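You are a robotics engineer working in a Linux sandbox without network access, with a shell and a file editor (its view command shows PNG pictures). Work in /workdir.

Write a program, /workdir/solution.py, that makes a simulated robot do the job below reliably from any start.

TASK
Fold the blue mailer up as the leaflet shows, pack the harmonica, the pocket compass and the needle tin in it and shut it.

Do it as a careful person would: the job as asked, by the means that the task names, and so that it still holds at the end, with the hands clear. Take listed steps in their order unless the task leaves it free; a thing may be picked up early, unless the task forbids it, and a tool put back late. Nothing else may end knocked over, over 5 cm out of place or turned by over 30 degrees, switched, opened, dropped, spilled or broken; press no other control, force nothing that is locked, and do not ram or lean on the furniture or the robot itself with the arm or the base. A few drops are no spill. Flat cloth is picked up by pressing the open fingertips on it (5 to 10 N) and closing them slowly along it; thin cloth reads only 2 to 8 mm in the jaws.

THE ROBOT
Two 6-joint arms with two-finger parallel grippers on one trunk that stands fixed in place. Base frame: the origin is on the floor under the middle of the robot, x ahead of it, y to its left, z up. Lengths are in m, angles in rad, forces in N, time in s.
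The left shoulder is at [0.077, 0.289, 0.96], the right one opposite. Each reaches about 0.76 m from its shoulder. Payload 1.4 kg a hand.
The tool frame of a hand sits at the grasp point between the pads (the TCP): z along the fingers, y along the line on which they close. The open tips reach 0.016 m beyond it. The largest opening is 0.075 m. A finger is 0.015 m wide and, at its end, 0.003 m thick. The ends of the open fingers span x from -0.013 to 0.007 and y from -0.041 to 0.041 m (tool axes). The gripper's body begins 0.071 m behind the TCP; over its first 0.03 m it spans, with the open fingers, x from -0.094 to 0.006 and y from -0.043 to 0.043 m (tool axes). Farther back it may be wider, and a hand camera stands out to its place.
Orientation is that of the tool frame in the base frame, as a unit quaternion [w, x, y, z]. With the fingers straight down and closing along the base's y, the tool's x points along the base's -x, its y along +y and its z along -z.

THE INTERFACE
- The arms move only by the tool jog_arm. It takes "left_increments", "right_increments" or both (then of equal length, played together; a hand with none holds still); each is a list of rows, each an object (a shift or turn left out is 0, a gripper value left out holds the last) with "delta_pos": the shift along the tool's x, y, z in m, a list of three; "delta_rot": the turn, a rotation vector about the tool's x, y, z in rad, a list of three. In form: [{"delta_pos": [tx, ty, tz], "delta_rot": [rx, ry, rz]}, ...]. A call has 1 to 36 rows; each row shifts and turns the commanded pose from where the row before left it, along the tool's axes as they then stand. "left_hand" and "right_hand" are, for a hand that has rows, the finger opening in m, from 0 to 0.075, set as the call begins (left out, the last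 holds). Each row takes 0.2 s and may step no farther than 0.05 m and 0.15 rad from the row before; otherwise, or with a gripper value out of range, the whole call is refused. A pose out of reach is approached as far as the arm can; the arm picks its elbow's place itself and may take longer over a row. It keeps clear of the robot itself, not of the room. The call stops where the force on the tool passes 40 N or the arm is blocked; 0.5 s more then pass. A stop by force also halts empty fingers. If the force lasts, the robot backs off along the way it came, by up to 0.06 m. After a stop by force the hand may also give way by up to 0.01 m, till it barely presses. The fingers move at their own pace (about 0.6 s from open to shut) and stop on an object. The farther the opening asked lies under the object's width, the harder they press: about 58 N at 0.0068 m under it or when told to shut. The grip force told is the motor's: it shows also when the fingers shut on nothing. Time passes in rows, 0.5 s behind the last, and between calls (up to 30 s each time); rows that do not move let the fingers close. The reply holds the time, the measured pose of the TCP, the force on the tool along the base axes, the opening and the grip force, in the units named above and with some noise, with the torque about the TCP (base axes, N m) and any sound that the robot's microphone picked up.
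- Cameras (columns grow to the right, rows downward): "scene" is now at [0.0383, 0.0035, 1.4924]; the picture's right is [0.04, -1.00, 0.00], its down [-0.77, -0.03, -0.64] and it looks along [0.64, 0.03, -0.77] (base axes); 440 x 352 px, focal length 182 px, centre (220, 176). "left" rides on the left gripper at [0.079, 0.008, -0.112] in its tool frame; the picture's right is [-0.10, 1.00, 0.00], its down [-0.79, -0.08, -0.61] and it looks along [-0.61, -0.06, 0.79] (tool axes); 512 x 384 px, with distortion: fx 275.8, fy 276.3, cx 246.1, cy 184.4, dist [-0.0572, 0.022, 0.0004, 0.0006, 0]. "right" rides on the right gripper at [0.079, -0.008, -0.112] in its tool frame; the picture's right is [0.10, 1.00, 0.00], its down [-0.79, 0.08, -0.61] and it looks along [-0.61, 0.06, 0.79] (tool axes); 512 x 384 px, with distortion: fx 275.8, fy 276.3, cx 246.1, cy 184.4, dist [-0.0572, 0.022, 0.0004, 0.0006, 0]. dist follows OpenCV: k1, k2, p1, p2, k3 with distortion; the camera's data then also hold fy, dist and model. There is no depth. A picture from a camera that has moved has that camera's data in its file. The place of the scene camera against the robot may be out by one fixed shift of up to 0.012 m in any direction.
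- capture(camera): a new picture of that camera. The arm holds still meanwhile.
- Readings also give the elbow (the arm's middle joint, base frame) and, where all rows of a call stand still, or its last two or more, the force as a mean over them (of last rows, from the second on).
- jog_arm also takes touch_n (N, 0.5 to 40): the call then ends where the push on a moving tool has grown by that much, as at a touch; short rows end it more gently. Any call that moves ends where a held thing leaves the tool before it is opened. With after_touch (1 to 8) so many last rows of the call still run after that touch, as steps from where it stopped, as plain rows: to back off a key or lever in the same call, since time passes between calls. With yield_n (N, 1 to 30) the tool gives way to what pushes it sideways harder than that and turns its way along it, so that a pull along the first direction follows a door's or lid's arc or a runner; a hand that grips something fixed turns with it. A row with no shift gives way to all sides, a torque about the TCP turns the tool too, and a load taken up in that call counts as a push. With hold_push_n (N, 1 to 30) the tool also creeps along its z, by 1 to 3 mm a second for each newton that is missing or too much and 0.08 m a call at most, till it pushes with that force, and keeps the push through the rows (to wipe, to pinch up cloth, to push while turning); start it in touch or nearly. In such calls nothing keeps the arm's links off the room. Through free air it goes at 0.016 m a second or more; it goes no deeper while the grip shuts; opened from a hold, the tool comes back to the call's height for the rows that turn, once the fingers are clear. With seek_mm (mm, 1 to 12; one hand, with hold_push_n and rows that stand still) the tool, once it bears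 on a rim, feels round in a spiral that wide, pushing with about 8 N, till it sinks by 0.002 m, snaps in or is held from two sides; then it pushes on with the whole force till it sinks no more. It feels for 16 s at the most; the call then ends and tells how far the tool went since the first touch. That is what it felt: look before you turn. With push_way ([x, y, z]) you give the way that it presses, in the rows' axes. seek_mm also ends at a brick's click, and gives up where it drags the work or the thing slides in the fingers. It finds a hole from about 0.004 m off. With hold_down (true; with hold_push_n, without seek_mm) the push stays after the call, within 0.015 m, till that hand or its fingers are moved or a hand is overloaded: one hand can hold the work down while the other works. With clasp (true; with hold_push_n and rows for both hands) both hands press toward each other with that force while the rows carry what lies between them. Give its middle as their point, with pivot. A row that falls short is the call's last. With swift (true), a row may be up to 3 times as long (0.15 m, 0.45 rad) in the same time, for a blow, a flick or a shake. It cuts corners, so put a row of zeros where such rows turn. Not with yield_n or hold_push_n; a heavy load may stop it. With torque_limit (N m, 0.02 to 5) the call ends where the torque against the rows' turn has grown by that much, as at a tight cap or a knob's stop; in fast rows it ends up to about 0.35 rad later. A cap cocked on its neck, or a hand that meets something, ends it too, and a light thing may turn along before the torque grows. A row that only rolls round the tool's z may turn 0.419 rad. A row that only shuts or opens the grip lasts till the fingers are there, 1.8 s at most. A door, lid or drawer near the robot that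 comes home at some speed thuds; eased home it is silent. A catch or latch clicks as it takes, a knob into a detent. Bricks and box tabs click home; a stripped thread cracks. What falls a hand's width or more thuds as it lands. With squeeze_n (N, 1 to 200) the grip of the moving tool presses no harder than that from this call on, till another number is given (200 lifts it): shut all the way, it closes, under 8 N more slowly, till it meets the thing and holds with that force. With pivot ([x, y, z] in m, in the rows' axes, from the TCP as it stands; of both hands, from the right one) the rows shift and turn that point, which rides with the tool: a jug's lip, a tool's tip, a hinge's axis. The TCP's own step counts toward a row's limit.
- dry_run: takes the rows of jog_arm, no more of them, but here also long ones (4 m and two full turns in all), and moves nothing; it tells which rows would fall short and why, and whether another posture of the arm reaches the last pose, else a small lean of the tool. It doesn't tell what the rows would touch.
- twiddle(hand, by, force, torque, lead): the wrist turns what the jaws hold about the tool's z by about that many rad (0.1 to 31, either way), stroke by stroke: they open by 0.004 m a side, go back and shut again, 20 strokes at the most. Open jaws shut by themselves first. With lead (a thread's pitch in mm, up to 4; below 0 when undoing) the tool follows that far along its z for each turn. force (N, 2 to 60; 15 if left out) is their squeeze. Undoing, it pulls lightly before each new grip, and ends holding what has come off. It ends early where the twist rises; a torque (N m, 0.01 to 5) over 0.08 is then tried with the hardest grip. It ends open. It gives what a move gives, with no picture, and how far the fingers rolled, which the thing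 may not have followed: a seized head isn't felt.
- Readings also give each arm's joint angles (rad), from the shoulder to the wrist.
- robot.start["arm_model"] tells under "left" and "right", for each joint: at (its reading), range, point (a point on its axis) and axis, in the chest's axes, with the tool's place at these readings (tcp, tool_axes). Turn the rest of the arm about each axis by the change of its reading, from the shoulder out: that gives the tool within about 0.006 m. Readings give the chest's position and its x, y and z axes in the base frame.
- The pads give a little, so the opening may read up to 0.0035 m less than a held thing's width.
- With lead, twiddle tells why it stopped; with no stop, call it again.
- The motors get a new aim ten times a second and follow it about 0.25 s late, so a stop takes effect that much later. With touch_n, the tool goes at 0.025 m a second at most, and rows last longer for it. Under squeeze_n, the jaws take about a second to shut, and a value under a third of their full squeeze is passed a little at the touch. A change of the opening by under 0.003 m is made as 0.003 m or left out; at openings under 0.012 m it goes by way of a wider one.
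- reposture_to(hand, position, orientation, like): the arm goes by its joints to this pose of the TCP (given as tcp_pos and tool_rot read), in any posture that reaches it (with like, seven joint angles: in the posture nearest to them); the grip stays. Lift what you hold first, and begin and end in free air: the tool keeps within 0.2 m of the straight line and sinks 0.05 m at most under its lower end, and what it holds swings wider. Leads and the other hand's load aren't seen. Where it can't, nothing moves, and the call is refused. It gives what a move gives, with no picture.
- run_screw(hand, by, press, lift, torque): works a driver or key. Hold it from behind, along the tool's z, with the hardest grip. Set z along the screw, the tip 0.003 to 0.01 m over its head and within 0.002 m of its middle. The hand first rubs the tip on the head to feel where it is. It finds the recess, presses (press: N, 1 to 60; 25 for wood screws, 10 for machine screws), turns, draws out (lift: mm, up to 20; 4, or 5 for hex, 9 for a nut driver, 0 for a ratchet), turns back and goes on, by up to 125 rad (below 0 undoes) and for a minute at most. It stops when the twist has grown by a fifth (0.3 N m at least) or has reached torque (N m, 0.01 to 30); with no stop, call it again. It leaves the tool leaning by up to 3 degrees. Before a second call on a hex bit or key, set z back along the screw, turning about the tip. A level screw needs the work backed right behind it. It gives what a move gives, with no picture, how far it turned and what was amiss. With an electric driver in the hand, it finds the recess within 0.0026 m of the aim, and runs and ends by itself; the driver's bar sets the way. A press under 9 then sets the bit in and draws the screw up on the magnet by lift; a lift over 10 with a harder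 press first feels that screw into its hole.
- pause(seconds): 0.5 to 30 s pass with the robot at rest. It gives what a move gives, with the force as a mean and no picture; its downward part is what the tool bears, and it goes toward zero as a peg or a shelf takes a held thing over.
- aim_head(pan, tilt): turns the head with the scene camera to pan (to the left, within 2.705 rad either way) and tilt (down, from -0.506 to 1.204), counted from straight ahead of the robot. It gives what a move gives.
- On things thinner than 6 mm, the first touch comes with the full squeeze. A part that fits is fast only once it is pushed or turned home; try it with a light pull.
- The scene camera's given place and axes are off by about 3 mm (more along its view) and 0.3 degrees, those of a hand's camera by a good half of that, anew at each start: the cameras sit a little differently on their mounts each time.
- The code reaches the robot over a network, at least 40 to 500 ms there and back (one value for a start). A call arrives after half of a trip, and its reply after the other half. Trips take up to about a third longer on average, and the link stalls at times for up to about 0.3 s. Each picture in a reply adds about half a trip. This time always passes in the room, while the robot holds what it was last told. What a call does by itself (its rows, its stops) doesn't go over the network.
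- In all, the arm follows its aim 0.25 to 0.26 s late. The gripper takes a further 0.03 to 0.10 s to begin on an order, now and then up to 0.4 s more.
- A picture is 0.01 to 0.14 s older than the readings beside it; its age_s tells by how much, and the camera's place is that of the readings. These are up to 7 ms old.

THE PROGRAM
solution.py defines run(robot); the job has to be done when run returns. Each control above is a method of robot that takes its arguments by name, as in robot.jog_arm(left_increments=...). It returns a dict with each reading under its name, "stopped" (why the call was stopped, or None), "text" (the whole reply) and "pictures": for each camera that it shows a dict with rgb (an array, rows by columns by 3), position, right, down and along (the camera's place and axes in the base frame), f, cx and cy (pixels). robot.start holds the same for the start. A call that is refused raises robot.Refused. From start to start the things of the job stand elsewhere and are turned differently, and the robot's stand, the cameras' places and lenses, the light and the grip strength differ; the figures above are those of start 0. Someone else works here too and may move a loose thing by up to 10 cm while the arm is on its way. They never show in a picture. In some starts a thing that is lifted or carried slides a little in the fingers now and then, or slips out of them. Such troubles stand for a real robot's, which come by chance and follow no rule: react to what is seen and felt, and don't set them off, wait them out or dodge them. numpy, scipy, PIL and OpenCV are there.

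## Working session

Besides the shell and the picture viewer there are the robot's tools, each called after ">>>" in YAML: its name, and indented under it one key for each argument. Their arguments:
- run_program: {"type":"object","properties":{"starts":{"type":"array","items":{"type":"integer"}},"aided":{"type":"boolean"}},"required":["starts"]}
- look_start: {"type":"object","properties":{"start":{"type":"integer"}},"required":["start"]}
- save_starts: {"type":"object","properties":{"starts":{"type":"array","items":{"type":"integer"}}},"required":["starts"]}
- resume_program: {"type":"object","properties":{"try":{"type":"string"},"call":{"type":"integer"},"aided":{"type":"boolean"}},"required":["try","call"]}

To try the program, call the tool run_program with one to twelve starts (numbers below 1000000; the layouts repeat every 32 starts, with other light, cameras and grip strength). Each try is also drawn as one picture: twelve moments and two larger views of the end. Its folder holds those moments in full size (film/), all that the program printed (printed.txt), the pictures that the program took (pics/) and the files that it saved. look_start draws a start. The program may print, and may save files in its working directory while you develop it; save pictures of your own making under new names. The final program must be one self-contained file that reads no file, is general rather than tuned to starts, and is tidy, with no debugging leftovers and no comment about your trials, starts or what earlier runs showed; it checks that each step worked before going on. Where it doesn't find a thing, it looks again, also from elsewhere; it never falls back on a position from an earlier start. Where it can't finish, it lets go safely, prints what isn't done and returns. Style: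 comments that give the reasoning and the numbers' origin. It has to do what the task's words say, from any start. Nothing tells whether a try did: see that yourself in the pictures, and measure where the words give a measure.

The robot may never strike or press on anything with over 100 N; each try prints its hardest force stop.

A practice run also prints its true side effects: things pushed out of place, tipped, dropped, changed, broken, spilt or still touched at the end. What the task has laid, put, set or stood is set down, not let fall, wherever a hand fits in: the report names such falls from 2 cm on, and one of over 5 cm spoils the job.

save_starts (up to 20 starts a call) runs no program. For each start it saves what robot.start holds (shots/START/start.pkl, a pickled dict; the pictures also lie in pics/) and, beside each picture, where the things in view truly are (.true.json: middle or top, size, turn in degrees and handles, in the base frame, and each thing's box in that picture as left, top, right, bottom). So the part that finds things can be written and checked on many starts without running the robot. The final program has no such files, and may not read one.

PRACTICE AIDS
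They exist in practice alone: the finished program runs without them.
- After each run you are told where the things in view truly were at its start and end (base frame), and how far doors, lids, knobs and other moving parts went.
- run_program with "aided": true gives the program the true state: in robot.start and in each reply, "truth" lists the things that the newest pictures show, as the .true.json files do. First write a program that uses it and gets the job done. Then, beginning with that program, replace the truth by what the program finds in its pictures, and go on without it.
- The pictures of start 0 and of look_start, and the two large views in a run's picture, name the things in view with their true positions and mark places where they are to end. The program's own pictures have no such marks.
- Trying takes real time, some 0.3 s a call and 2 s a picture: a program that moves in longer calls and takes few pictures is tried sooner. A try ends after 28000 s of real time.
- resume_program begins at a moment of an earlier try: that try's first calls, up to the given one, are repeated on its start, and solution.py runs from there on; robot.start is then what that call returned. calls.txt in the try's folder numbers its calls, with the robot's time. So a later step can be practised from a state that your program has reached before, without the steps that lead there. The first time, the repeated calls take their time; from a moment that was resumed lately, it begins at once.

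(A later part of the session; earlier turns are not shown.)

View /workdir/v/a.png

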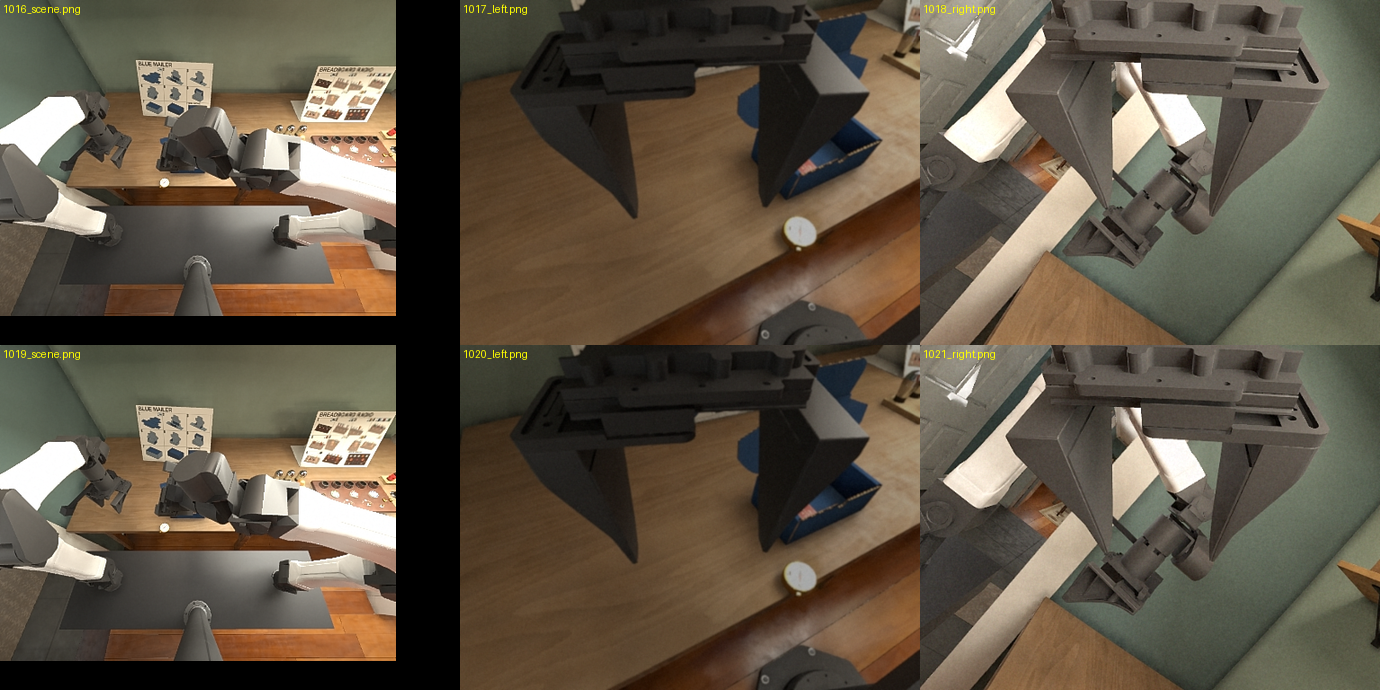

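```bash
cd /workdir && ls && wc -l dev/* && cat mk.sh && cat dev/a_base.py dev/b_arm.py
```

```text
__pycache__
cal1.py
cal2.py
cal3.py
cal4.py
dev
flat1.py
flat2.py
fm.sh
geo.py
it1.py
it2.py
it3.py
kin.py
kp.py
last.sh
lib.py
look58.py
mk.sh
mock.py
mont.py
off.py
old
p1.py
p2.py
p3.py
p4.py
p5.py
pics
plan.py
reach.py
rect.py
room.py
runs
shots
slot.py
solution.py
start0
t1.py
t2.py
tab.py
top.py
v
wing.py
   133 dev/a_base.py
   271 dev/b_arm.py
   116 dev/c_box.py
   330 dev/d_see.py
    10 dev/e1.py
    10 dev/e2.py
     6 dev/e3.py
   140 dev/f_room.py
    73 dev/log.py
   195 dev/m_work.py
   197 dev/n_pack.py
   110 dev/o_place.py
   301 dev/p_fold.py
   169 dev/q_job.py
    82 dev/x_util.py
  2143 total
#!/bin/bash
# usage: mk.sh experiment [state file]
cd /workdir; (cat dev/[a-w]_*.py dev/x_util.py dev/$1.py; echo "RESUME = '$(cat ${2:-/dev/null})'"; cat dev/log.py) > solution.py; python3 -m py_compile solution.py; [ -n "$2" ] && echo "resume $(dirname $2) call $(cut -d' ' -f1 $2)"
import copy
import functools
import re

import numpy as np
import cv2
from scipy.ndimage import map_coordinates
from scipy.spatial import cKDTree
from scipy.spatial.transform import Rotation

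MM = 0.001
DEG = np.pi / 180
UP = np.array([0.0, 0.0, 1.0])
DOWN = np.diag([-1.0, 1.0, -1.0])   # fingers down, the hand's camera toward the robot
TABLE = 0.74


class Trouble(Exception):
    """A step has failed in a way that the program can't mend."""


def turn(axis, angle):
    """Rotation matrix about a unit axis (Rodrigues)."""
    x, y, z = axis
    k = np.array([[0, -z, y], [z, 0, -x], [-y, x, 0]])
    return np.eye(3) + np.sin(angle) * k + (1 - np.cos(angle)) * k @ k


def rot_x(deg):
    return turn((1, 0, 0), deg * DEG)


def rot_y(deg):
    return turn((0, 1, 0), deg * DEG)


def rot_z(deg):
    return turn((0, 0, 1), deg * DEG)


def rot_of(vec):
    angle = np.linalg.norm(vec)
    return turn(vec / angle, angle) if angle > 1e-12 else np.eye(3)


def vec_of(rot):
    if np.trace(rot) > 2.9999:
        return np.array([rot[2, 1] - rot[1, 2], rot[0, 2] - rot[2, 0], rot[1, 0] - rot[0, 1]]) / 2
    return cv2.Rodrigues(np.ascontiguousarray(rot))[0].ravel()


def rot_of_quat(q):
    return Rotation.from_quat([q[1], q[2], q[3], q[0]]).as_matrix()


def unit(v):
    v = np.asarray(v, float)
    return v / np.linalg.norm(v, axis=-1, keepdims=True)


def six(v):
    return np.r_[v, np.zeros(6 - len(v))]


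def wrap(deg):
    return (deg + 180) % 360 - 180


def cross(a, b):
    return a[..., [1, 2, 0]] * b[..., [2, 0, 1]] - a[..., [2, 0, 1]] * b[..., [1, 2, 0]]


class Chain:
    """Kinematics of one arm from robot.start['arm_model']."""
    MOVING = [0, 1, 3, 4, 5, 6]   # the third of the seven listed joints has no range

    def __init__(self, start, hand):
        model = start['arm_model'][hand]
        chest = np.array(start['chest position'])
        self.at = np.array(model['at'])[self.MOVING]
        self.low, self.high = np.array(model['range'])[self.MOVING].T
        self.point = np.array(model['point'])[self.MOVING] + chest
        self.axis = unit(np.array(model['axis'])[self.MOVING])
        self.tcp = np.array(model['tcp']) + chest
        self.rot = Rotation.from_matrix(np.array(model['tool_axes']).T).as_matrix()

    def corrected(self, error):
        """The same arm with its joints' zeros off by error[:6], its foot shifted by error[6:9] and tilted by the rest."""
        twin, tilt, foot = copy.copy(self), rot_of(error[9:]), self.point[0]
        twin.at = self.at - error[:6]
        twin.point, twin.tcp = ((p - foot) @ tilt.T + foot + error[6:9] for p in (self.point, self.tcp))
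        twin.axis, twin.rot = self.axis @ tilt.T, tilt @ self.rot
        return twin

    def links(self, q):
        rot, shift, points, axes = np.eye(3), np.zeros(3), [], []
        for point, axis, angle in zip(self.point, self.axis, q - self.at):
            points.append(rot @ point + shift)
            axes.append(rot @ axis)
            step = turn(axis, angle)
            shift = shift + rot @ (point - step @ point)
            rot = rot @ step
        return rot @ self.tcp + shift, rot @ self.rot, np.array(points), np.array(axes)

    def pose(self, q):
        return self.links(q)[:2]

    def jacobian(self, q, tip=np.zeros(3)):
        """How a point of the tool shifts, and the tool turns, with each joint."""
        pos, rot, points, axes = self.links(q)
        return np.vstack([cross(axes, pos + rot @ tip - points).T, axes.T])

    def solve(self, pos, rot, q, margin=0.0, rounds=30):
        """Joint angles for a pose, from q on, and the miss in m (a turn counts 0.2 m a rad)."""
        for _ in range(rounds):
            p, r, points, axes = self.links(q)
            miss = np.r_[pos - p, 0.2 * vec_of(rot @ r.T)]
            if np.linalg.norm(miss) < 5e-5:
                break
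            jac = np.vstack([cross(axes, p - points).T, 0.2 * axes.T])
            step = np.linalg.solve(jac.T @ jac + 5e-5 * np.eye(6), jac.T @ miss)
            step *= min(1.0, 0.5 / np.abs(step).max())
            q = np.clip(q + step, self.low + margin, self.high - margin)
        return q, np.linalg.norm(miss)

    def posture(self, pos, rot, margin=0.0):
        """As solve, but from scratch: elbow up, the arm turned toward where the wrist has to be."""
        wrist = pos + rot @ np.array([-0.044, 0.0, -0.166]) - self.point[0]
        q = np.array([np.arctan2(wrist[1], wrist[0]) * self.axis[0, 2], 0.6, 1.7, 0.7, np.pi / 2, 0.0])
        _, r, _, axes = self.links(q)
        spin = vec_of(rot @ r.T)
        q[5] = np.clip(spin @ axes[5], self.low[5], self.high[5])
        return self.solve(pos, rot, q, margin)


@functools.lru_cache(64)
def hand_balls(opening, side):
    """The hand as balls (x, y, z, radius in m, tool axes): fingers, slide, motors, camera on its rod."""
    balls = []
    for y in (-1, 1):
        for x, z, r in ((1, 11, 3), (-2, 2, 5), (-12, -6, 4), (-2, -12, 7), (-24, -17, 6), (-4, -28, 9), (-20, -32, 9),
                        (-38, -33, 8), (-5, -48, 11), (-28, -50, 11), (-50, -50, 11), (-70, -54, 11), (-85, -58, 10)):
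            balls.append((x, y * (opening / MM / 2 + r * 0.9), z, r))
        balls.append((-4, y * (opening / MM / 2 + 19), -59, 9))
        balls += [(x, 32 * y, -76, 15) for x in (-16, -44, -72)]
    balls += [(-12, 0, -76, 16), (-76, 0, -76, 16)] + [(-44, 0, z, 32) for z in (-95, -125, -155, -185)]
    balls += [(x, 6 * side, -122, 8) for x in (0, 20, 40, 60)] + [(89, 9 * side, -125, 23)]
    return np.array(balls) * MM


def room_between(a, b):
    return (np.linalg.norm(a[:, None, :3] - b[None, :, :3], axis=2) - a[:, None, 3] - b[None, :, 3]).min()


class Arm:
    """One arm: what it reads, what it was told, and how both differ from where it truly is."""
    STIFFNESS = np.array([80.0, 80.0, 80.0, 10.0, 10.0, 10.0])      # N m / rad
    FRICTION = np.array([0.25, 1.25, 0.7, 0.6, 0.6, 0.55]) * DEG
    load = np.zeros((0, 4))   # what the hand carries, as balls
    PLAY = np.array([0.13, 0.05, 0.0, 0.02, 0.05, 0.08]) * DEG

    def __init__(self, start, hand):
        self.hand = hand
        self.side = 1 if hand == 'left' else -1
        self.nominal = Chain(start, hand)
        self.correct(np.zeros(12))
        self.q_told = np.array(start[hand + '_joint angles'])[Chain.MOVING]
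        self.read(start)
        self.band = np.array([-self.FRICTION, self.FRICTION])
        self.opening = self.gap
        self.anchor()
        self.relax()

    def correct(self, error):
        self.error, self.chain = error, self.nominal.corrected(error)

    def angles(self, pos, rot, near):
        """The links' angles from a pose as read: each trails its motor by the gear's play."""
        q = self.nominal.solve(pos, rot, near, rounds=4)[0]
        return q - self.PLAY * np.tanh((self.q_told - q) / (0.1 * DEG))

    def read(self, reply):
        q = np.array(reply[self.hand + '_joint angles'])[Chain.MOVING]
        self.read_pos = np.array(reply[self.hand + '_tcp_pos'])
        self.read_rot = rot_of_quat(reply[self.hand + '_tool_rot'])
        self.q = self.angles(self.read_pos, self.read_rot, q)
        self.gap = reply[self.hand + '_finger_gap']
        self.force = np.array(reply[self.hand + '_ft_force'])
        self.grip = reply[self.hand + '_gripper_force']

    def anchor(self):
        """At the start and after a stop, the commanded pose is the measured one."""
        self.told = self.read_pos.copy(), self.read_rot.copy()
        self.q_told = self.q.copy()

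    def relax(self):
        """Aim at where the arm is, and push no more."""
        self.q_aim = self.q.copy()
        self.lead = np.zeros(6)
        self.push = np.zeros(6)
        self.tip = np.zeros(3)

    def pose(self, q=None, tip=np.zeros(3)):
        pos, rot = self.chain.pose(self.q if q is None else q)
        return pos + rot @ tip, rot

    def lag(self):
        """Shift and turn that would take the working point from where it is to where it is aimed."""
        (pos, rot), (aim_pos, aim_rot) = self.pose(tip=self.tip), self.pose(self.q_aim, self.tip)
        return np.r_[aim_pos - pos, vec_of(aim_rot @ rot.T)]

    def lacking(self, *ways):
        """The further push along these ways (unit shifts or turns) that would make up the lag along them."""
        ways = np.array([np.r_[way, np.zeros(6 - len(way))] for way in ways])
        jac = ways @ self.chain.jacobian(self.q, self.tip)
        return np.linalg.solve(jac / self.STIFFNESS @ jac.T, ways @ self.lag())

    def balls(self, q=None, opening=None):
        """The hand, wrist and forearm as balls in the base frame."""
        pos, rot, points, _ = self.chain.links(self.q_aim if q is None else q)
        hand = np.vstack([hand_balls(self.opening if opening is None else opening, self.side), self.load])
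        hand[:, :3] = hand[:, :3] @ rot.T + pos
        links = [np.r_[points[4], 0.036], np.r_[points[3], 0.042]]
        links += [np.r_[points[3] + s * (points[2] - points[3]), 0.045] for s in (0.25, 0.5)]
        return np.vstack([hand, links])

    def posture(self, pos, rot, tip=np.zeros(3), near=None):
        """Joint readings that put a point of the tool at a true pose."""
        tcp = pos - rot @ tip
        q, miss = self.chain.posture(tcp, rot) if near is None else self.chain.solve(tcp, rot, near)
        if miss > 2 * MM:
            raise Trouble('the %s hand cannot reach %s (%.0f mm)' % (self.hand, np.round(pos, 3), miss / MM))
        return q

    def reaches(self, pos, rot, tip=(0, 0, 0)):
        """The posture for a pose in a list, or an empty list where it is out of reach or within 3 degrees of a limit."""
        q, miss = self.chain.posture(pos - rot @ np.array(tip) * MM, rot, margin=3 * DEG)
        return [q] if miss < MM else []

    def between(self, postures):
        """Postures from one to the next, a row apart (well under a row's 0.05 m and 0.15 rad)."""
        path = []
        for a, b in zip(postures, postures[1:]):
            speeds = np.array([self.chain.jacobian(a + s * (b - a)) @ (b - a) for s in (0, 0.5, 1)])
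            rows = max(np.linalg.norm(speeds[:, :3], axis=1).max() / 0.03, np.linalg.norm(speeds[:, 3:], axis=1).max() / 0.11)
            path += list(np.linspace(a, b, int(rows) + 2)[1:])
        return path

    def learn(self, before):
        """A joint that has just slid in free air rests at the edge of its friction: note how far that lags."""
        moved, lag = self.q - before, self.wanted() - self.q
        for j in np.nonzero(np.abs(moved) > 0.12 * DEG)[0]:
            self.band[int(moved[j] > 0), j] = lag[j]
        half = np.clip((self.band[1] - self.band[0]) / 2, 0.5 * self.FRICTION, 2 * self.FRICTION)
        self.band = self.band.mean(0) + np.array([-half, half])

    def wanted(self):
        torque = self.chain.jacobian(self.q_aim, self.tip).T @ self.push
        return np.clip(self.q_aim + self.lead + torque / self.STIFFNESS, self.chain.low + 0.01, self.chain.high - 0.01)

    def row(self):
        self.q_told = self.wanted()
        pos, rot = self.nominal.pose(self.q_told)
        old_pos, old_rot = self.told
        shift, spin = old_rot.T @ (pos - old_pos), vec_of(old_rot.T @ rot)
        part = min(1.0, 0.049 / max(np.linalg.norm(shift), 1e-9), 0.148 / max(np.linalg.norm(spin), 1e-9))
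        shift, spin = shift * part, spin * part
        self.told = old_pos + old_rot @ shift, old_rot @ rot_of(spin)
        return {'delta_pos': shift.tolist(), 'delta_rot': spin.tolist()}

    def step(self, q, push, tip):
        self.lead = np.clip(self.lead + 6 * (q - self.q_aim), *self.band)
        self.q_aim, self.push, self.tip = q, push, tip
        return self.row()


class Way:
    """A path for a point of the tool (mm, tool axes), with the push (N, N m) that it is to exert on the way."""

    def __init__(self, arm, tip=(0, 0, 0), speed=0.03):
        self.arm, self.speed = arm, speed
        self.tip = np.array(tip) * MM
        self.q, self.push = arm.q_aim, arm.push
        self.pos, self.rot = arm.pose(self.q, self.tip)
        self.steps = []

    def to(self, pos=None, rot=None, push=None, speed=None, rows=1):
        pos = self.pos if pos is None else np.asarray(pos, float)
        rot = self.rot if rot is None else rot
        push = self.push if push is None else np.r_[push, np.zeros(6 - len(push))]
        speed = speed or self.speed
        spin = vec_of(self.rot.T @ rot)
        n = int(np.ceil(max(rows, np.linalg.norm(pos - self.pos) / speed, np.linalg.norm(spin) / min(0.11, 10 * speed))))
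        for s in np.arange(1, n + 1) / n:
            self.q = self.arm.posture(self.pos + s * (pos - self.pos), self.rot @ rot_of(s * spin), self.tip, self.q)
            self.steps.append((self.q, self.push + s * (push - self.push), self.tip))
        self.pos, self.rot, self.push = pos, rot, push
        return self

    def stay(self, rows):
        self.steps += [(self.q, self.push, self.tip)] * rows
        return self

    def by(self, shift, **more):
        return self.to(self.pos + shift, **more)

    def swing(self, pos, rot):
        return self.through([self.arm.posture(pos, rot, self.tip)])

    def through(self, postures):
        """Through free air by the joints, which can't run into a joint's limit on the way."""
        self.push = np.zeros(6)
        self.steps += [(q, self.push, self.tip) for q in self.arm.between([self.q, *postures])]
        self.q = postures[-1]
        self.pos, self.rot = self.arm.pose(self.q, self.tip)
        return self


class Body:
    def __init__(self, robot):
        self.robot = robot
        self.left, self.right = self.arms = Arm(robot.start, 'left'), Arm(robot.start, 'right')
        self.heard = ''

    def other(self, arm):
        return self.right if arm is self.left else self.left

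    def send(self, rows, openings=None, **options):
        args = {arm.hand + '_increments': r for arm, r in rows.items()}
        for arm, opening in (openings or {}).items():
            args[arm.hand + '_hand'] = arm.opening = float(opening)
        reply = self.reply = self.robot.jog_arm(**args, **options)
        for arm in self.arms:
            arm.read(reply)
        self.heard += ' '.join(re.findall(r'heard: .*', reply['text']))
        for line in reply['text'].split('\n'):
            if not line.startswith(('t:', 'left_', 'right_', 'chest', 'head', 'left joints', 'right joints', 'stops so far')):
                print('   >>', reply['t'], line)
        for arm in rows:
            off = np.linalg.norm(arm.told[0] - arm.read_pos) / MM, np.linalg.norm(vec_of(arm.told[1].T @ arm.read_rot)) / DEG
            if off[0] > 150 or off[1] > 22:
                print('   .. %s ahead %.0f mm %.0f deg' % (arm.hand, *off), np.round((arm.q_told - arm.q) / DEG))
        if 'out of reach' in reply['text']:
            raise Trouble('a row fell short')
        if reply['stopped']:
            for arm in self.arms:
                arm.anchor()
        return reply['stopped']

    def follow(self, *ways, openings=None, **options):
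        """Play the ways together. One stop may be a mere jolt in the force reading: both arms then take up their
        aims again. A second one means that something is in the way."""
        count, first, jolts = max(len(way.steps) for way in ways), 0, 0
        while first < count:
            rows, least = {way.arm: [] for way in ways}, 1.0
            for i in range(first, min(first + 36, count)):
                for way in ways:
                    rows[way.arm].append(way.arm.step(*way.steps[min(i, len(way.steps) - 1)]))
                least = min(least, room_between(self.left.balls(), self.right.balls()))
            if least < 0.015:
                print('   !! hands near: %.0f mm' % (least / MM))
            if least < 0:
                raise Trouble('the hands would meet')
            stopped = self.send(rows, openings, **options)
            if not stopped:
                first, openings = first + 36, None
                continue
            jolts += 0.3 if 'held thing' in stopped else 1   # card that shifts between the jaws is told as lost
            if jolts > 1:
                for arm in self.arms:
                    arm.relax()
                raise Trouble(stopped)
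            row = re.search(r'row (\d+)', stopped)
            first = min(count - 1, first + max(0, int(row.group(1)) - 2 if row else 0))
            for way in ways:
                way.arm.q_aim, way.arm.push, way.arm.tip = way.steps[min(first, len(way.steps) - 1)]
            self.send({arm: [arm.row() for _ in range(5)] for arm in self.arms})

    def rest(self, *arms, rows=1, opening=None, **options):
        ways = [Way(arm, arm.tip / MM).stay(rows) for arm in arms]
        self.follow(*ways, openings=None if opening is None else dict.fromkeys(arms, opening), **options)

    def settle(self, *arms, within=1.0 * MM, rounds=4):
        """In free air: nudge each joint across its friction until the hand is where it was aimed."""
        self.rest(*arms)
        for _ in range(rounds):
            before = {}
            for arm in arms:
                lag = arm.lag()
                if np.linalg.norm(lag[:3]) < within and np.linalg.norm(lag[3:]) < 1.2 * DEG:
                    continue
                miss, behind = arm.q_aim - arm.q, arm.wanted() - arm.q
                lever = np.linalg.norm(arm.chain.jacobian(arm.q, arm.tip)[:3], axis=0) + 0.03
                for j in np.nonzero(np.abs(miss) * lever > 0.4 * within)[0]:
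                    way = int(miss[j] > 0)
                    if (behind[j] - arm.band[way, j]) * miss[j] > 0:
                        arm.band[way, j] = behind[j]
                    arm.lead[j] = arm.band[way, j]
                before[arm] = arm.q
            if not before:
                break
            self.rest(*before, rows=2)
            for arm, q in before.items():
                arm.learn(q)
```

```bash
cd /workdir && cat dev/c_box.py dev/d_see.py
```

```text
CARD = 3.0   # mm; the creases lie in the middle of this thickness


class Panel:
    """A piece of the blank as it lies flat (mm): its crease, the way from there outward, and its outline.

    The outline starts and ends on the crease. u runs from the front wall to the lid, v to the left, w up."""

    def __init__(self, name, parent, outward, outline):
        self.name, self.parent = name, parent
        self.outline = np.c_[np.array(outline, float), np.zeros(len(outline))]
        self.outward = np.array([*outward, 0.0])
        self.axis = cross(self.outward, UP)
        self.hinge = (self.outline[0] + self.outline[-1]) / 2 + UP * CARD / 2
        corners = self.outline[:, :2].astype(np.float32)
        grid = np.mgrid[-120:280:6, -222:222:6].reshape(2, -1).T.astype(float)
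        grid = grid[((grid > corners.min(0)) & (grid < corners.max(0))).all(1)]
        points = [p for p in grid if cv2.pointPolygonTest(corners, tuple(p), False) > 0]
        for a, b in zip(corners, np.roll(corners, 1, axis=0)):
            points += list(np.linspace(a, b, int(np.linalg.norm(b - a) / 5) + 2))
        self.cloud = np.c_[points, np.full(len(points), CARD / 2)]
        rim = np.linspace(self.outline, np.roll(self.outline, -1, axis=0), 3, endpoint=False).reshape(-1, 3)
        self.slab = np.vstack([rim, rim + UP * CARD])


def blank_panels():
    def both_halves(half, mirror):
        return half + [(u * mirror[0], v * mirror[1]) for u, v in half[::-1]]

    def across_v(half):
        return both_halves(half, (1, -1))

    def across_u(half, side):
        return both_halves([(u, v * side) for u, v in half], (-1, 1))

    panels = [
        Panel('floor', None, (1, 0), across_v([(-51.5, 88.3), (51.5, 88.3)])),
        Panel('front wall', 'floor', (-1, 0), across_v([(-51.5, 85), (-114.3, 85), (-114.3, 11), (-105, 5)])),
        Panel('back wall', 'floor', (1, 0), across_v([(51.5, 85), (114.4, 85)])),
        Panel('lid', 'back wall', (1, 0), across_v([(114.4, 77), (214.1, 77)])),
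        Panel('tuck flap', 'lid', (1, 0),
              across_v([(214.1, 72.4), (250.9, 72.4), (259.8, 69.9), (266.8, 63.9), (271.2, 54.5)]))]
    ear = [(54.5, 85), (54.5, 129), (57.5, 132.4), (96.7, 132.5), (111, 107.7), (112.5, 85)]
    wing = [(116.5, 77), (117, 85), (124.7, 98.6), (135.3, 111.5), (148.6, 123.2), (160.7, 131.3), (189, 130.8), (207.9, 77)]
    for hand, side in (('left', 1), ('right', -1)):
        out = (0, side)
        panels += [
            Panel(hand + ' front ear', 'front wall', out, [(-u, v * side) for u, v in ear]),
            Panel(hand + ' back ear', 'back wall', out, [(u, v * side) for u, v in ear]),
            Panel(hand + ' outer wall', 'floor', out, across_u([(52.7, 88.3), (52.7, 151.3)], side)),
            Panel(hand + ' wall top', hand + ' outer wall', out, across_u([(48.8, 151.3), (48.8, 158.1)], side)),
            Panel(hand + ' inner wall', hand + ' wall top', out, across_u([(48.8, 158.1), (45.7, 219.6)], side)),
            Panel(hand + ' lid wing', 'lid', out, [(u, v * side) for u, v in wing])]
    return {panel.name: panel for panel in panels}


PANELS = blank_panels()
CREASES = list(PANELS)[1:]


def carries(crease, name):
    """Whether a panel moves when this crease folds."""
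    return name is not None and (name == crease or carries(crease, PANELS[name].parent))


class Mailer:
    """Where the mailer's floor lies (m, degrees) and how far each crease is folded (degrees)."""

    def __init__(self, x, y, yaw, folds=None):
        self.x, self.y, self.yaw = x, y, yaw
        self.folds = {**dict.fromkeys(CREASES, 0.0), **(folds or {})}
        self.frames = {'floor': (rot_z(yaw), np.array([x, y, TABLE]))}

    @classmethod
    def of(cls, state):
        return cls(*state[:3], dict(zip(CREASES, state[3:])))

    def state(self):
        return np.array([self.x, self.y, self.yaw, *self.folds.values()])

    def folded(self, folds):
        return Mailer(self.x, self.y, self.yaw, {**self.folds, **folds})

    def moved(self, x, y, yaw):
        return Mailer(x, y, yaw, self.folds)

    def sweep(self, creases, *keys, step):
        """The mailer as these creases go from each set of angles to the next, at most a step apart."""
        keys = np.array(keys, float)
        angles = [np.linspace(a, b, int(np.ceil(np.abs(b - a).max() / step)) + 1)[1:] for a, b in zip(keys, keys[1:])]
        return [self.folded(dict(zip(creases, row))) for row in np.vstack(angles)]

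    def frame(self, name='floor'):
        """Turn and shift that take a panel from the flat drawing (in m) to the base frame."""
        if name not in self.frames:
            panel = PANELS[name]
            rot, shift = self.frame(panel.parent)
            fold = turn(panel.axis, self.folds[name] * DEG)
            self.frames[name] = rot @ fold, shift + rot @ (panel.hinge - fold @ panel.hinge) * MM
        return self.frames[name]

    def point(self, flat, name='floor'):
        rot, shift = self.frame(name)
        return np.asarray(flat, float) * MM @ rot.T + shift

    def way(self, flat, name='floor'):
        return np.asarray(flat, float) @ self.frame(name)[0].T

    def local(self, point, name='floor'):
        rot, shift = self.frame(name)
        return (point - shift) @ rot / MM

    def cloud(self):
        return np.vstack([self.point(panel.cloud, name) for name, panel in PANELS.items()])


class Camera:
    """A camera, and by what shift and turn (its own axes) it sits otherwise than it is told to."""

    def __init__(self, start, name, arm=None):
        self.name, self.arm = name, arm
        self.error = np.zeros(6)
        self.doubt = np.array([1.5 * MM] * 3 + [0.2 * DEG] * 3 if arm else [8 * MM] * 3 + [0.4 * DEG] * 3)
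        if arm:
            pos, rot = View.told_pose(start['pictures'][name])
            self.mount = arm.read_rot.T @ (pos - arm.read_pos), arm.read_rot.T @ rot


def blueness_of(rgb):
    """About +0.3 on the card, -0.3 on the wood and 0 on what is grey, in light or shade."""
    red, _, blue = np.moveaxis(rgb.astype(np.float32), 2, 0)
    return (blue - red) / (blue + red + 20)


def hand_hulls(opening):
    """The hand as its own camera sees it: the corners (m, tool axes) of each finger and of the body."""
    finger = np.array([(8, -1, 17), (8, 4, 17), (-6, -1, 17), (-6, 4, 17), (7, 18, -36), (6, 29, -54), (6, 29, -70),
                       (8, -1, -70), (-94, -1, -52), (-94, 27, -52), (-50, 12, -24)]) + (0, opening / MM / 2, 0)
    body = np.array([(x, y, z) for x in (4, -50) for y in (-48, 48) for z in (-66, -130)])
    return finger * MM, finger * (MM, -MM, MM), body * MM


class View:
    """A picture with its camera's pose, and the pixels that the robot itself covers in it."""

    def __init__(self, camera, picture, arms):
        self.camera = camera
        self.rgb = np.asarray(picture['rgb'])
        self.size = np.array(self.rgb.shape[1::-1])
        self.focal = np.array([picture['f'], picture.get('fy', picture['f'])])
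        self.centre = np.array([picture['cx'], picture['cy']])
        self.dist = picture.get('dist', np.zeros(5))
        self.told = self.told_pose(picture)
        if camera.arm:
            rot = self.told[1] @ camera.mount[1].T
            self.q = camera.arm.angles(self.told[0] - rot @ camera.mount[0], rot, camera.arm.q)
        self.slack = np.zeros(6)   # play in the joints, different in each picture
        self.marks = None
        self.place()
        self.hidden = np.zeros(self.size[::-1], np.uint8)
        for arm in arms:
            pos, rot = arm.pose()
            for hull in hand_hulls(arm.gap):
                if arm is camera.arm or ((hull @ rot.T + pos - self.pos) @ self.rot[:, 2]).min() > 0.02:
                    self.paint(self.hidden, self.project(hull @ rot.T + pos))
            for *centre, radius in [] if arm is camera.arm else arm.balls(arm.q):
                depth = (centre - self.pos) @ self.rot[:, 2]
                if depth > radius + 0.01:
                    pixel = np.clip(self.project(np.array(centre)), -3e3, 3e3).astype(int).tolist()
                    cv2.circle(self.hidden, pixel, int(self.focal[0] * (radius + 0.004) / depth), 1, -1)

    def blueness(self):
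        return blueness_of(self.rgb) * (1 - self.hidden)

    def cardness(self):
        return np.clip((self.blueness - 0.03) / 0.1, -1, 1) * (1 - self.hidden)

    @staticmethod
    def told_pose(picture):
        axes = np.array([picture['right'], picture['down'], picture['along']]).T
        return np.array(picture['position']), Rotation.from_matrix(axes).as_matrix()

    def place(self):
        pos, rot = self.told
        if self.camera.arm:
            pos, rot = self.camera.arm.pose(self.q, self.camera.mount[0])
            rot = rot @ self.camera.mount[1]
        error = self.camera.error + self.slack
        self.pos, self.rot = pos + rot @ error[:3], rot @ rot_of(error[3:])

    def project(self, points):
        """Pixels of points in the base frame; those behind the lens or far outside land far outside."""
        local = (points - self.pos) @ self.rot
        depth = np.maximum(local[..., 2], 0.005)
        x, y = local[..., 0] / depth, local[..., 1] / depth
        k1, k2, p1, p2, _ = self.dist
        r2 = np.minimum(x * x + y * y, 2.0)
        gain = 1 + k1 * r2 + k2 * r2 * r2
        xy = np.clip(x * y, -1, 1)
        bent = np.stack([x * gain + 2 * p1 * xy + p2 * (r2 + 2 * np.minimum(x * x, 2)),
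                         y * gain + 2 * p2 * xy + p1 * (r2 + 2 * np.minimum(y * y, 2))], -1)
        return bent * self.focal + self.centre

    def from_above(self, image, middle, half, step, height, outside=0, steep=False):
        """The image laid onto a level plane: rows run along x and columns along y, around a middle."""
        spans = (at + np.arange(-round(h / step), round(h / step) + 1) * step for at, h in zip(middle, np.broadcast_to(half, 2)))
        x, y = np.meshgrid(*spans, indexing='ij')
        pixels = self.project(np.stack([x, y, np.full_like(x, height)], -1)).astype(np.float32)
        if steep:   # seen flatter than 26 degrees, things are drawn out to twice their height and more
            pixels[np.hypot(x - self.pos[0], y - self.pos[1]) > 2 * (self.pos[2] - height)] = -9
        return cv2.remap(image, pixels[..., 0], pixels[..., 1], cv2.INTER_LINEAR, borderValue=outside)

    @staticmethod
    def paint(mask, pixels):
        cv2.fillConvexPoly(mask, cv2.convexHull(np.round(np.clip(pixels, -3e3, 3e3) * 8).astype(np.int32)), 1, shift=3)

    def shadow(self, mailer):
        """The pixels that the mailer would cover."""
        mask = np.zeros(self.size[::-1], np.uint8)
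        slabs = [mailer.point(panel.slab, name) for name, panel in PANELS.items()]
        for pixels in np.split(self.project(np.vstack(slabs)), np.cumsum([len(slab) for slab in slabs[:-1]])):
            self.paint(mask, pixels)
        return mask

    def misfit(self, mailer):
        """Of the pixels that the mailer would cover, how many show wood, and how many there are."""
        covered = (self.shadow(mailer) > 0) & (self.hidden == 0)
        return np.array([(self.blueness[covered] < -0.1).sum(), covered.sum()])


def rim_points():
    """Points every 4 mm along the edges of all panels: panel, place, way along the edge, way outward."""
    rows = []
    for index, panel in enumerate(PANELS.values()):
        for a, b in zip(panel.outline, np.roll(panel.outline, -1, axis=0)):
            length, along = np.linalg.norm(b - a), unit(b - a)
            outward = cross(along, UP)
            outward *= np.sign(outward @ (a - panel.outline.mean(0)))
            if length > 9:
                rows += [np.r_[index, a + s * along, along, outward] for s in np.linspace(3, length - 3, int(length / 4))]
    rows = np.array(rows)
    return rows[:, 0].astype(int), rows[:, 1:4], rows[:, 4:7], rows[:, 7:]


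RIM_PANEL, RIM_PLACE, RIM_ALONG, RIM_OUTWARD = rim_points()
RIM_MOVED = np.array([[carries(crease, name) for crease in CREASES] for name in PANELS])[RIM_PANEL]


def rim_frames(mailer):
    rots, shifts = (np.array(part)[RIM_PANEL] for part in zip(*(mailer.frame(name) for name in PANELS)))
    return rots, shifts


def mark_edges(view, mailer, reach):
    """Find, within reach (px) of where the model puts it, each bit of the outline that stands out against wood."""
    rots, shifts = rim_frames(mailer)
    place, along, outward = (np.einsum('nij,nj->ni', rots, part) for part in (RIM_PLACE * MM, RIM_ALONG, RIM_OUTWARD))
    sight, face = view.pos - place - shifts, rots[:, :, 2]
    # Of the card's two faces, the outline belongs to the far one where the cut edge is seen, else to the near one.
    upper = ((sight * face).sum(1) > 0) != ((sight * outward).sum(1) > 0)
    flat = RIM_PLACE + UP * np.where(upper, CARD - 0.2, 0.2)[:, None]
    points = np.einsum('nij,nj->ni', rots, flat * MM) + shifts
    pixels = view.project(points)
    normals = unit(view.project(points + along * MM) - pixels + 1e-9)[:, ::-1] * [1, -1]
    beyond = view.project(points + (outward + face * np.where(upper, 1, -1)[:, None]) * MM) - pixels
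    normals *= np.sign((normals * beyond).sum(1))[:, None]

    def sample(image, offsets, order):
        at = pixels[:, None] + offsets[None, :, None] * normals[:, None]
        return map_coordinates(image, [at[..., 1], at[..., 0]], order=order, cval=0)

    free = (sample(view.shadow(mailer), np.array([2.0, 4.5]), 0) == 0).all(1) & ((points - view.pos) @ view.rot[:, 2] > 0.03)
    free &= (np.abs(pixels - view.size / 2) < view.size / 2 - 4).all(1)
    offsets = np.arange(-reach - 3, reach + 3.1, 0.5)
    blue = sample(view.blueness, offsets, 1)
    drop = np.where((blue[:, :-12] > 0.1) & (blue[:, 12:] < -0.08), blue[:, 4:-8] - blue[:, 8:-4], 0)
    best = (drop * np.exp(-0.5 * (offsets[6:-6] / reach) ** 2)).argmax(1)
    weight = np.where(np.abs(np.arange(drop.shape[1]) - best[:, None]) <= 3, np.maximum(drop, 0), 0)
    found = pixels + normals * ((weight @ offsets[6:-6]) / (weight.sum(1) + 1e-9))[:, None]
    seen = np.nonzero(free & (drop.max(1) > 0.12))[0]
    view.marks = seen, flat[seen], found[seen], normals[seen]


def fit(mailer, views, doubts, prior, spread, slack=1.0, calibrate=False, rounds=3):
    """The mailer, moved and folded until its outline lies on the views' marks (robust Gauss-Newton).

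    doubts: how far x, y, yaw and each crease may be from the prior. spread: the miss (px) at which a mark counts half.
    slack: a factor on the play allowed to each picture's pose. With calibrate, the joints' zeros and the cameras'
    mounts are fitted too."""
    cameras = list(dict.fromkeys(view.camera for view in views)) if calibrate else []
    for _ in range(rounds):
        away, sigma = [mailer.state() - prior.state()], [doubts]
        for camera in cameras:
            away += [camera.error, camera.arm.error if camera.arm else np.zeros(12)]
            sigma += [camera.doubt, np.r_[[2 * DEG] * 6, 8 * MM, 8 * MM, 4 * MM, [0.6 * DEG] * 3]]
        away += [view.slack for view in views]
        sigma += [np.array([0.6 * MM] * 3 + [0.15 * DEG] * 3) * slack] * len(views)
        away, sigma = np.concatenate(away), np.concatenate(sigma) + 1e-9
        normal, pull = np.eye(len(away)), -away / sigma
        rots, shifts = rim_frames(mailer)
        axes = np.array([UP] + [mailer.way(PANELS[name].axis, name) for name in CREASES])
        pivots = np.array([mailer.point((0, 0, 0))] + [mailer.point(PANELS[name].hinge, name) for name in CREASES])
        for index, view in enumerate(views):
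            seen, flat, found, normals = view.marks
            points = np.einsum('nij,nj->ni', rots[seen], flat * MM) + shifts[seen]
            pixels = view.project(points)
            miss = ((found - pixels) * normals).sum(1)
            slope = np.stack([((view.project(points + 1e-5 * e) - pixels) * normals).sum(1) / 1e-5 for e in np.eye(3)], 1)

            def turning(axes, pivots):
                return cross(points, slope) @ axes.T - slope @ cross(axes, pivots).T

            jac = np.zeros((len(seen), len(away)))
            jac[:, :2] = slope[:, :2]
            jac[:, 2:len(doubts)] = turning(axes, pivots) * DEG
            jac[:, 3:len(doubts)] *= RIM_MOVED[seen]
            by_camera = -np.c_[slope @ view.rot, turning(view.rot.T, np.tile(view.pos, (3, 1)))]
            first = len(doubts) + 18 * len(cameras) + 6 * index
            jac[:, first:first + 6] = by_camera
            if calibrate:
                first, arm = len(doubts) + 18 * cameras.index(view.camera), view.camera.arm
                jac[:, first:first + 6] = by_camera
                if arm:
                    _, _, joints, joint_axes = arm.chain.links(view.q)
                    jac[:, first + 6:first + 18] = -np.c_[turning(joint_axes, joints), slope, turning(np.eye(3), joints[[0] * 3])]
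            # Neighbouring marks share their errors, so each counts as if it were good to 1 px only.
            weight = 1 / (1 + (miss / spread) ** 2)
            jac *= sigma
            normal += jac.T @ (jac * weight[:, None])
            pull += jac.T @ (weight * miss)
            view.miss = miss
        step = np.linalg.solve(normal, pull) * sigma
        mailer = Mailer.of(mailer.state() + step[:len(doubts)])
        rest = iter(step[len(doubts):].reshape(-1, 6))
        for camera in cameras:
            camera.error, error = camera.error + next(rest), np.r_[next(rest), next(rest)]
            if camera.arm:
                camera.arm.correct(camera.arm.error + error)
        for view in views:
            view.slack = view.slack + next(rest)
            view.place()
    return mailer


def scan(prior, views, doubts):
    """The rough match that fit needs to start from: try each doubtful number in turn, in ever finer steps, for the
    mailer that covers the most card and the least wood. A shift by one doubt has to gain 150 px."""
    def score(state):
        mailer = Mailer.of(state)
        gain = sum(cv2.sumElems(view.cardness * view.shadow(mailer))[0] * (1 if view.camera.arm else 4) for view in views)
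        return gain - 150 * (((state - prior.state()) / doubts) ** 2).sum()

    state = prior.state()
    widths = doubts / np.r_[3 * MM, 3 * MM, 1.2, [3.0] * len(CREASES)]
    best = score(state)
    for step, count in ((0.5, 4), (0.33, 2), (0.17, 2), (0.08, 2)):
        for index in np.argsort(-widths):
            if widths[index] * step < 0.3:
                break
            around = state
            for k in (*range(-count, 0), *range(1, count + 1)):
                trial = around + k * step * doubts * (np.arange(len(doubts)) == index)
                gain = score(trial)
                if gain > best:
                    best, state = gain, trial
    return Mailer.of(state)


def refine(mailer, views, doubts, prior, reaches=(8, 5, 3), slack=1.0):
    for reach in reaches:
        for view in views:
            mark_edges(view, mailer, reach if view.camera.arm else max(2, reach // 2))
        mailer = fit(mailer, views, doubts, prior, reach / 4, slack)
    return mailer


def doubts_of(shift=0.0, yaw=0.0, creases=None):
    return np.array([shift, shift, yaw] + [(creases or {}).get(name, 0.0) for name in CREASES]) + 1e-9


def search_flat(view, middle, half, yaws):
    """The flat blank's best match in a view laid onto the table, and the share of it that is seen blue there."""
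    step, size = 5 * MM, 56
    blue = view.from_above(np.clip(view.blueness / 0.2, -1, 1), middle, half + size * step, step, TABLE + 2 * MM)
    best = None
    for yaw in yaws:
        shape = np.zeros((2 * size + 1,) * 2, np.uint8)
        for panel in PANELS.values():
            corners = (panel.outline * MM @ rot_z(yaw).T)[:, 1::-1] / step + size
            cv2.fillPoly(shape, [np.round(corners * 8).astype(np.int32)], 1, shift=3)
        pattern = 2 * shape.astype(np.float32) - cv2.dilate(shape, np.ones((7, 7), np.uint8))
        _, score, _, (column, row) = cv2.minMaxLoc(cv2.matchTemplate(blue, pattern, cv2.TM_CCORR))
        if best is None or score > best[0]:
            share = (blue[row:row + len(shape), column:column + len(shape)][shape > 0] > 0.5).mean()
            centre = np.array(middle) + (np.array([row, column]) - (len(blue) - len(shape)) / 2) * step
            best = score, Mailer(*centre, yaw), share
    return best[1:]


def align(view, mailer):
    """Mark the flat blank's outline in a view whose camera may be centimetres and degrees from where it is read."""
    seen, _ = search_flat(view, (mailer.x, mailer.y), 0.08, mailer.yaw + np.arange(-12, 13, 2))
    spin = rot_z(mailer.yaw - seen.yaw)
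    pos = mailer.point((0, 0, 0)) + spin @ (view.pos - seen.point((0, 0, 0)))
    view.slack = np.r_[view.rot.T @ (pos - view.pos), vec_of(view.rot.T @ spin @ view.rot)]
    view.place()
    refine(mailer, [view], doubts_of(), mailer, (14, 9, 5, 3), slack=30)
    view.slack = np.zeros(6)
    view.place()


def calibrate(prior, views):
    mailer = prior
    for spread in (30, 8, 2):
        mailer = fit(mailer, views, doubts_of(0.02, 3), prior, spread, calibrate=True, rounds=2)
    for view in views:
        mark_edges(view, mailer, 3)
    return fit(mailer, views, doubts_of(0.02, 3), prior, 0.6, calibrate=True)


def tie_fingertips(views):
    """Shift the arm's tool to where its own camera sees the two open fingertips.

    The fingers are the only thing that is grey in all the views, so the views' median shows them alone."""
    view, camera, arm = views[0], views[0].camera, views[0].camera.arm
    grey = cv2.resize(np.median([np.abs(blueness_of(v.rgb)) for v in views], axis=0), None, fx=4, fy=4, interpolation=cv2.INTER_CUBIC)
    view.slack = np.zeros(6)
    view.place()
    pos, rot = arm.pose(view.q)
    corners = pos + np.array([(6, -39, 14), (6, 39, 14)]) * MM @ rot.T
    found = []
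    for column, row in np.round(4 * view.project(corners)).astype(int):
        patch = grey[row - 48:row + 64, column - 48:column + 48]
        _, parts = cv2.connectedComponents((patch < np.percentile(patch, (3, 70)).mean()).astype(np.uint8))
        rows, columns = np.nonzero(parts == np.bincount(parts[-1], parts[-1] > 0).argmax())
        apex = np.array([columns[rows < rows.min() + 8].mean() + column - 48, rows.min() + row - 48])
        found.append((apex - 1.5) / 4)
    slope = np.stack([(view.project(corners + MM * way) - view.project(corners)).ravel() for way in rot.T], 1)
    shift = np.linalg.lstsq(slope, (np.array(found) - view.project(corners)).ravel(), rcond=None)[0]
    if np.linalg.norm(shift) < 8:
        arm.chain.tcp = arm.chain.tcp + arm.chain.rot @ shift * MM
        camera.error[:3] -= camera.mount[1].T @ shift * MM
```

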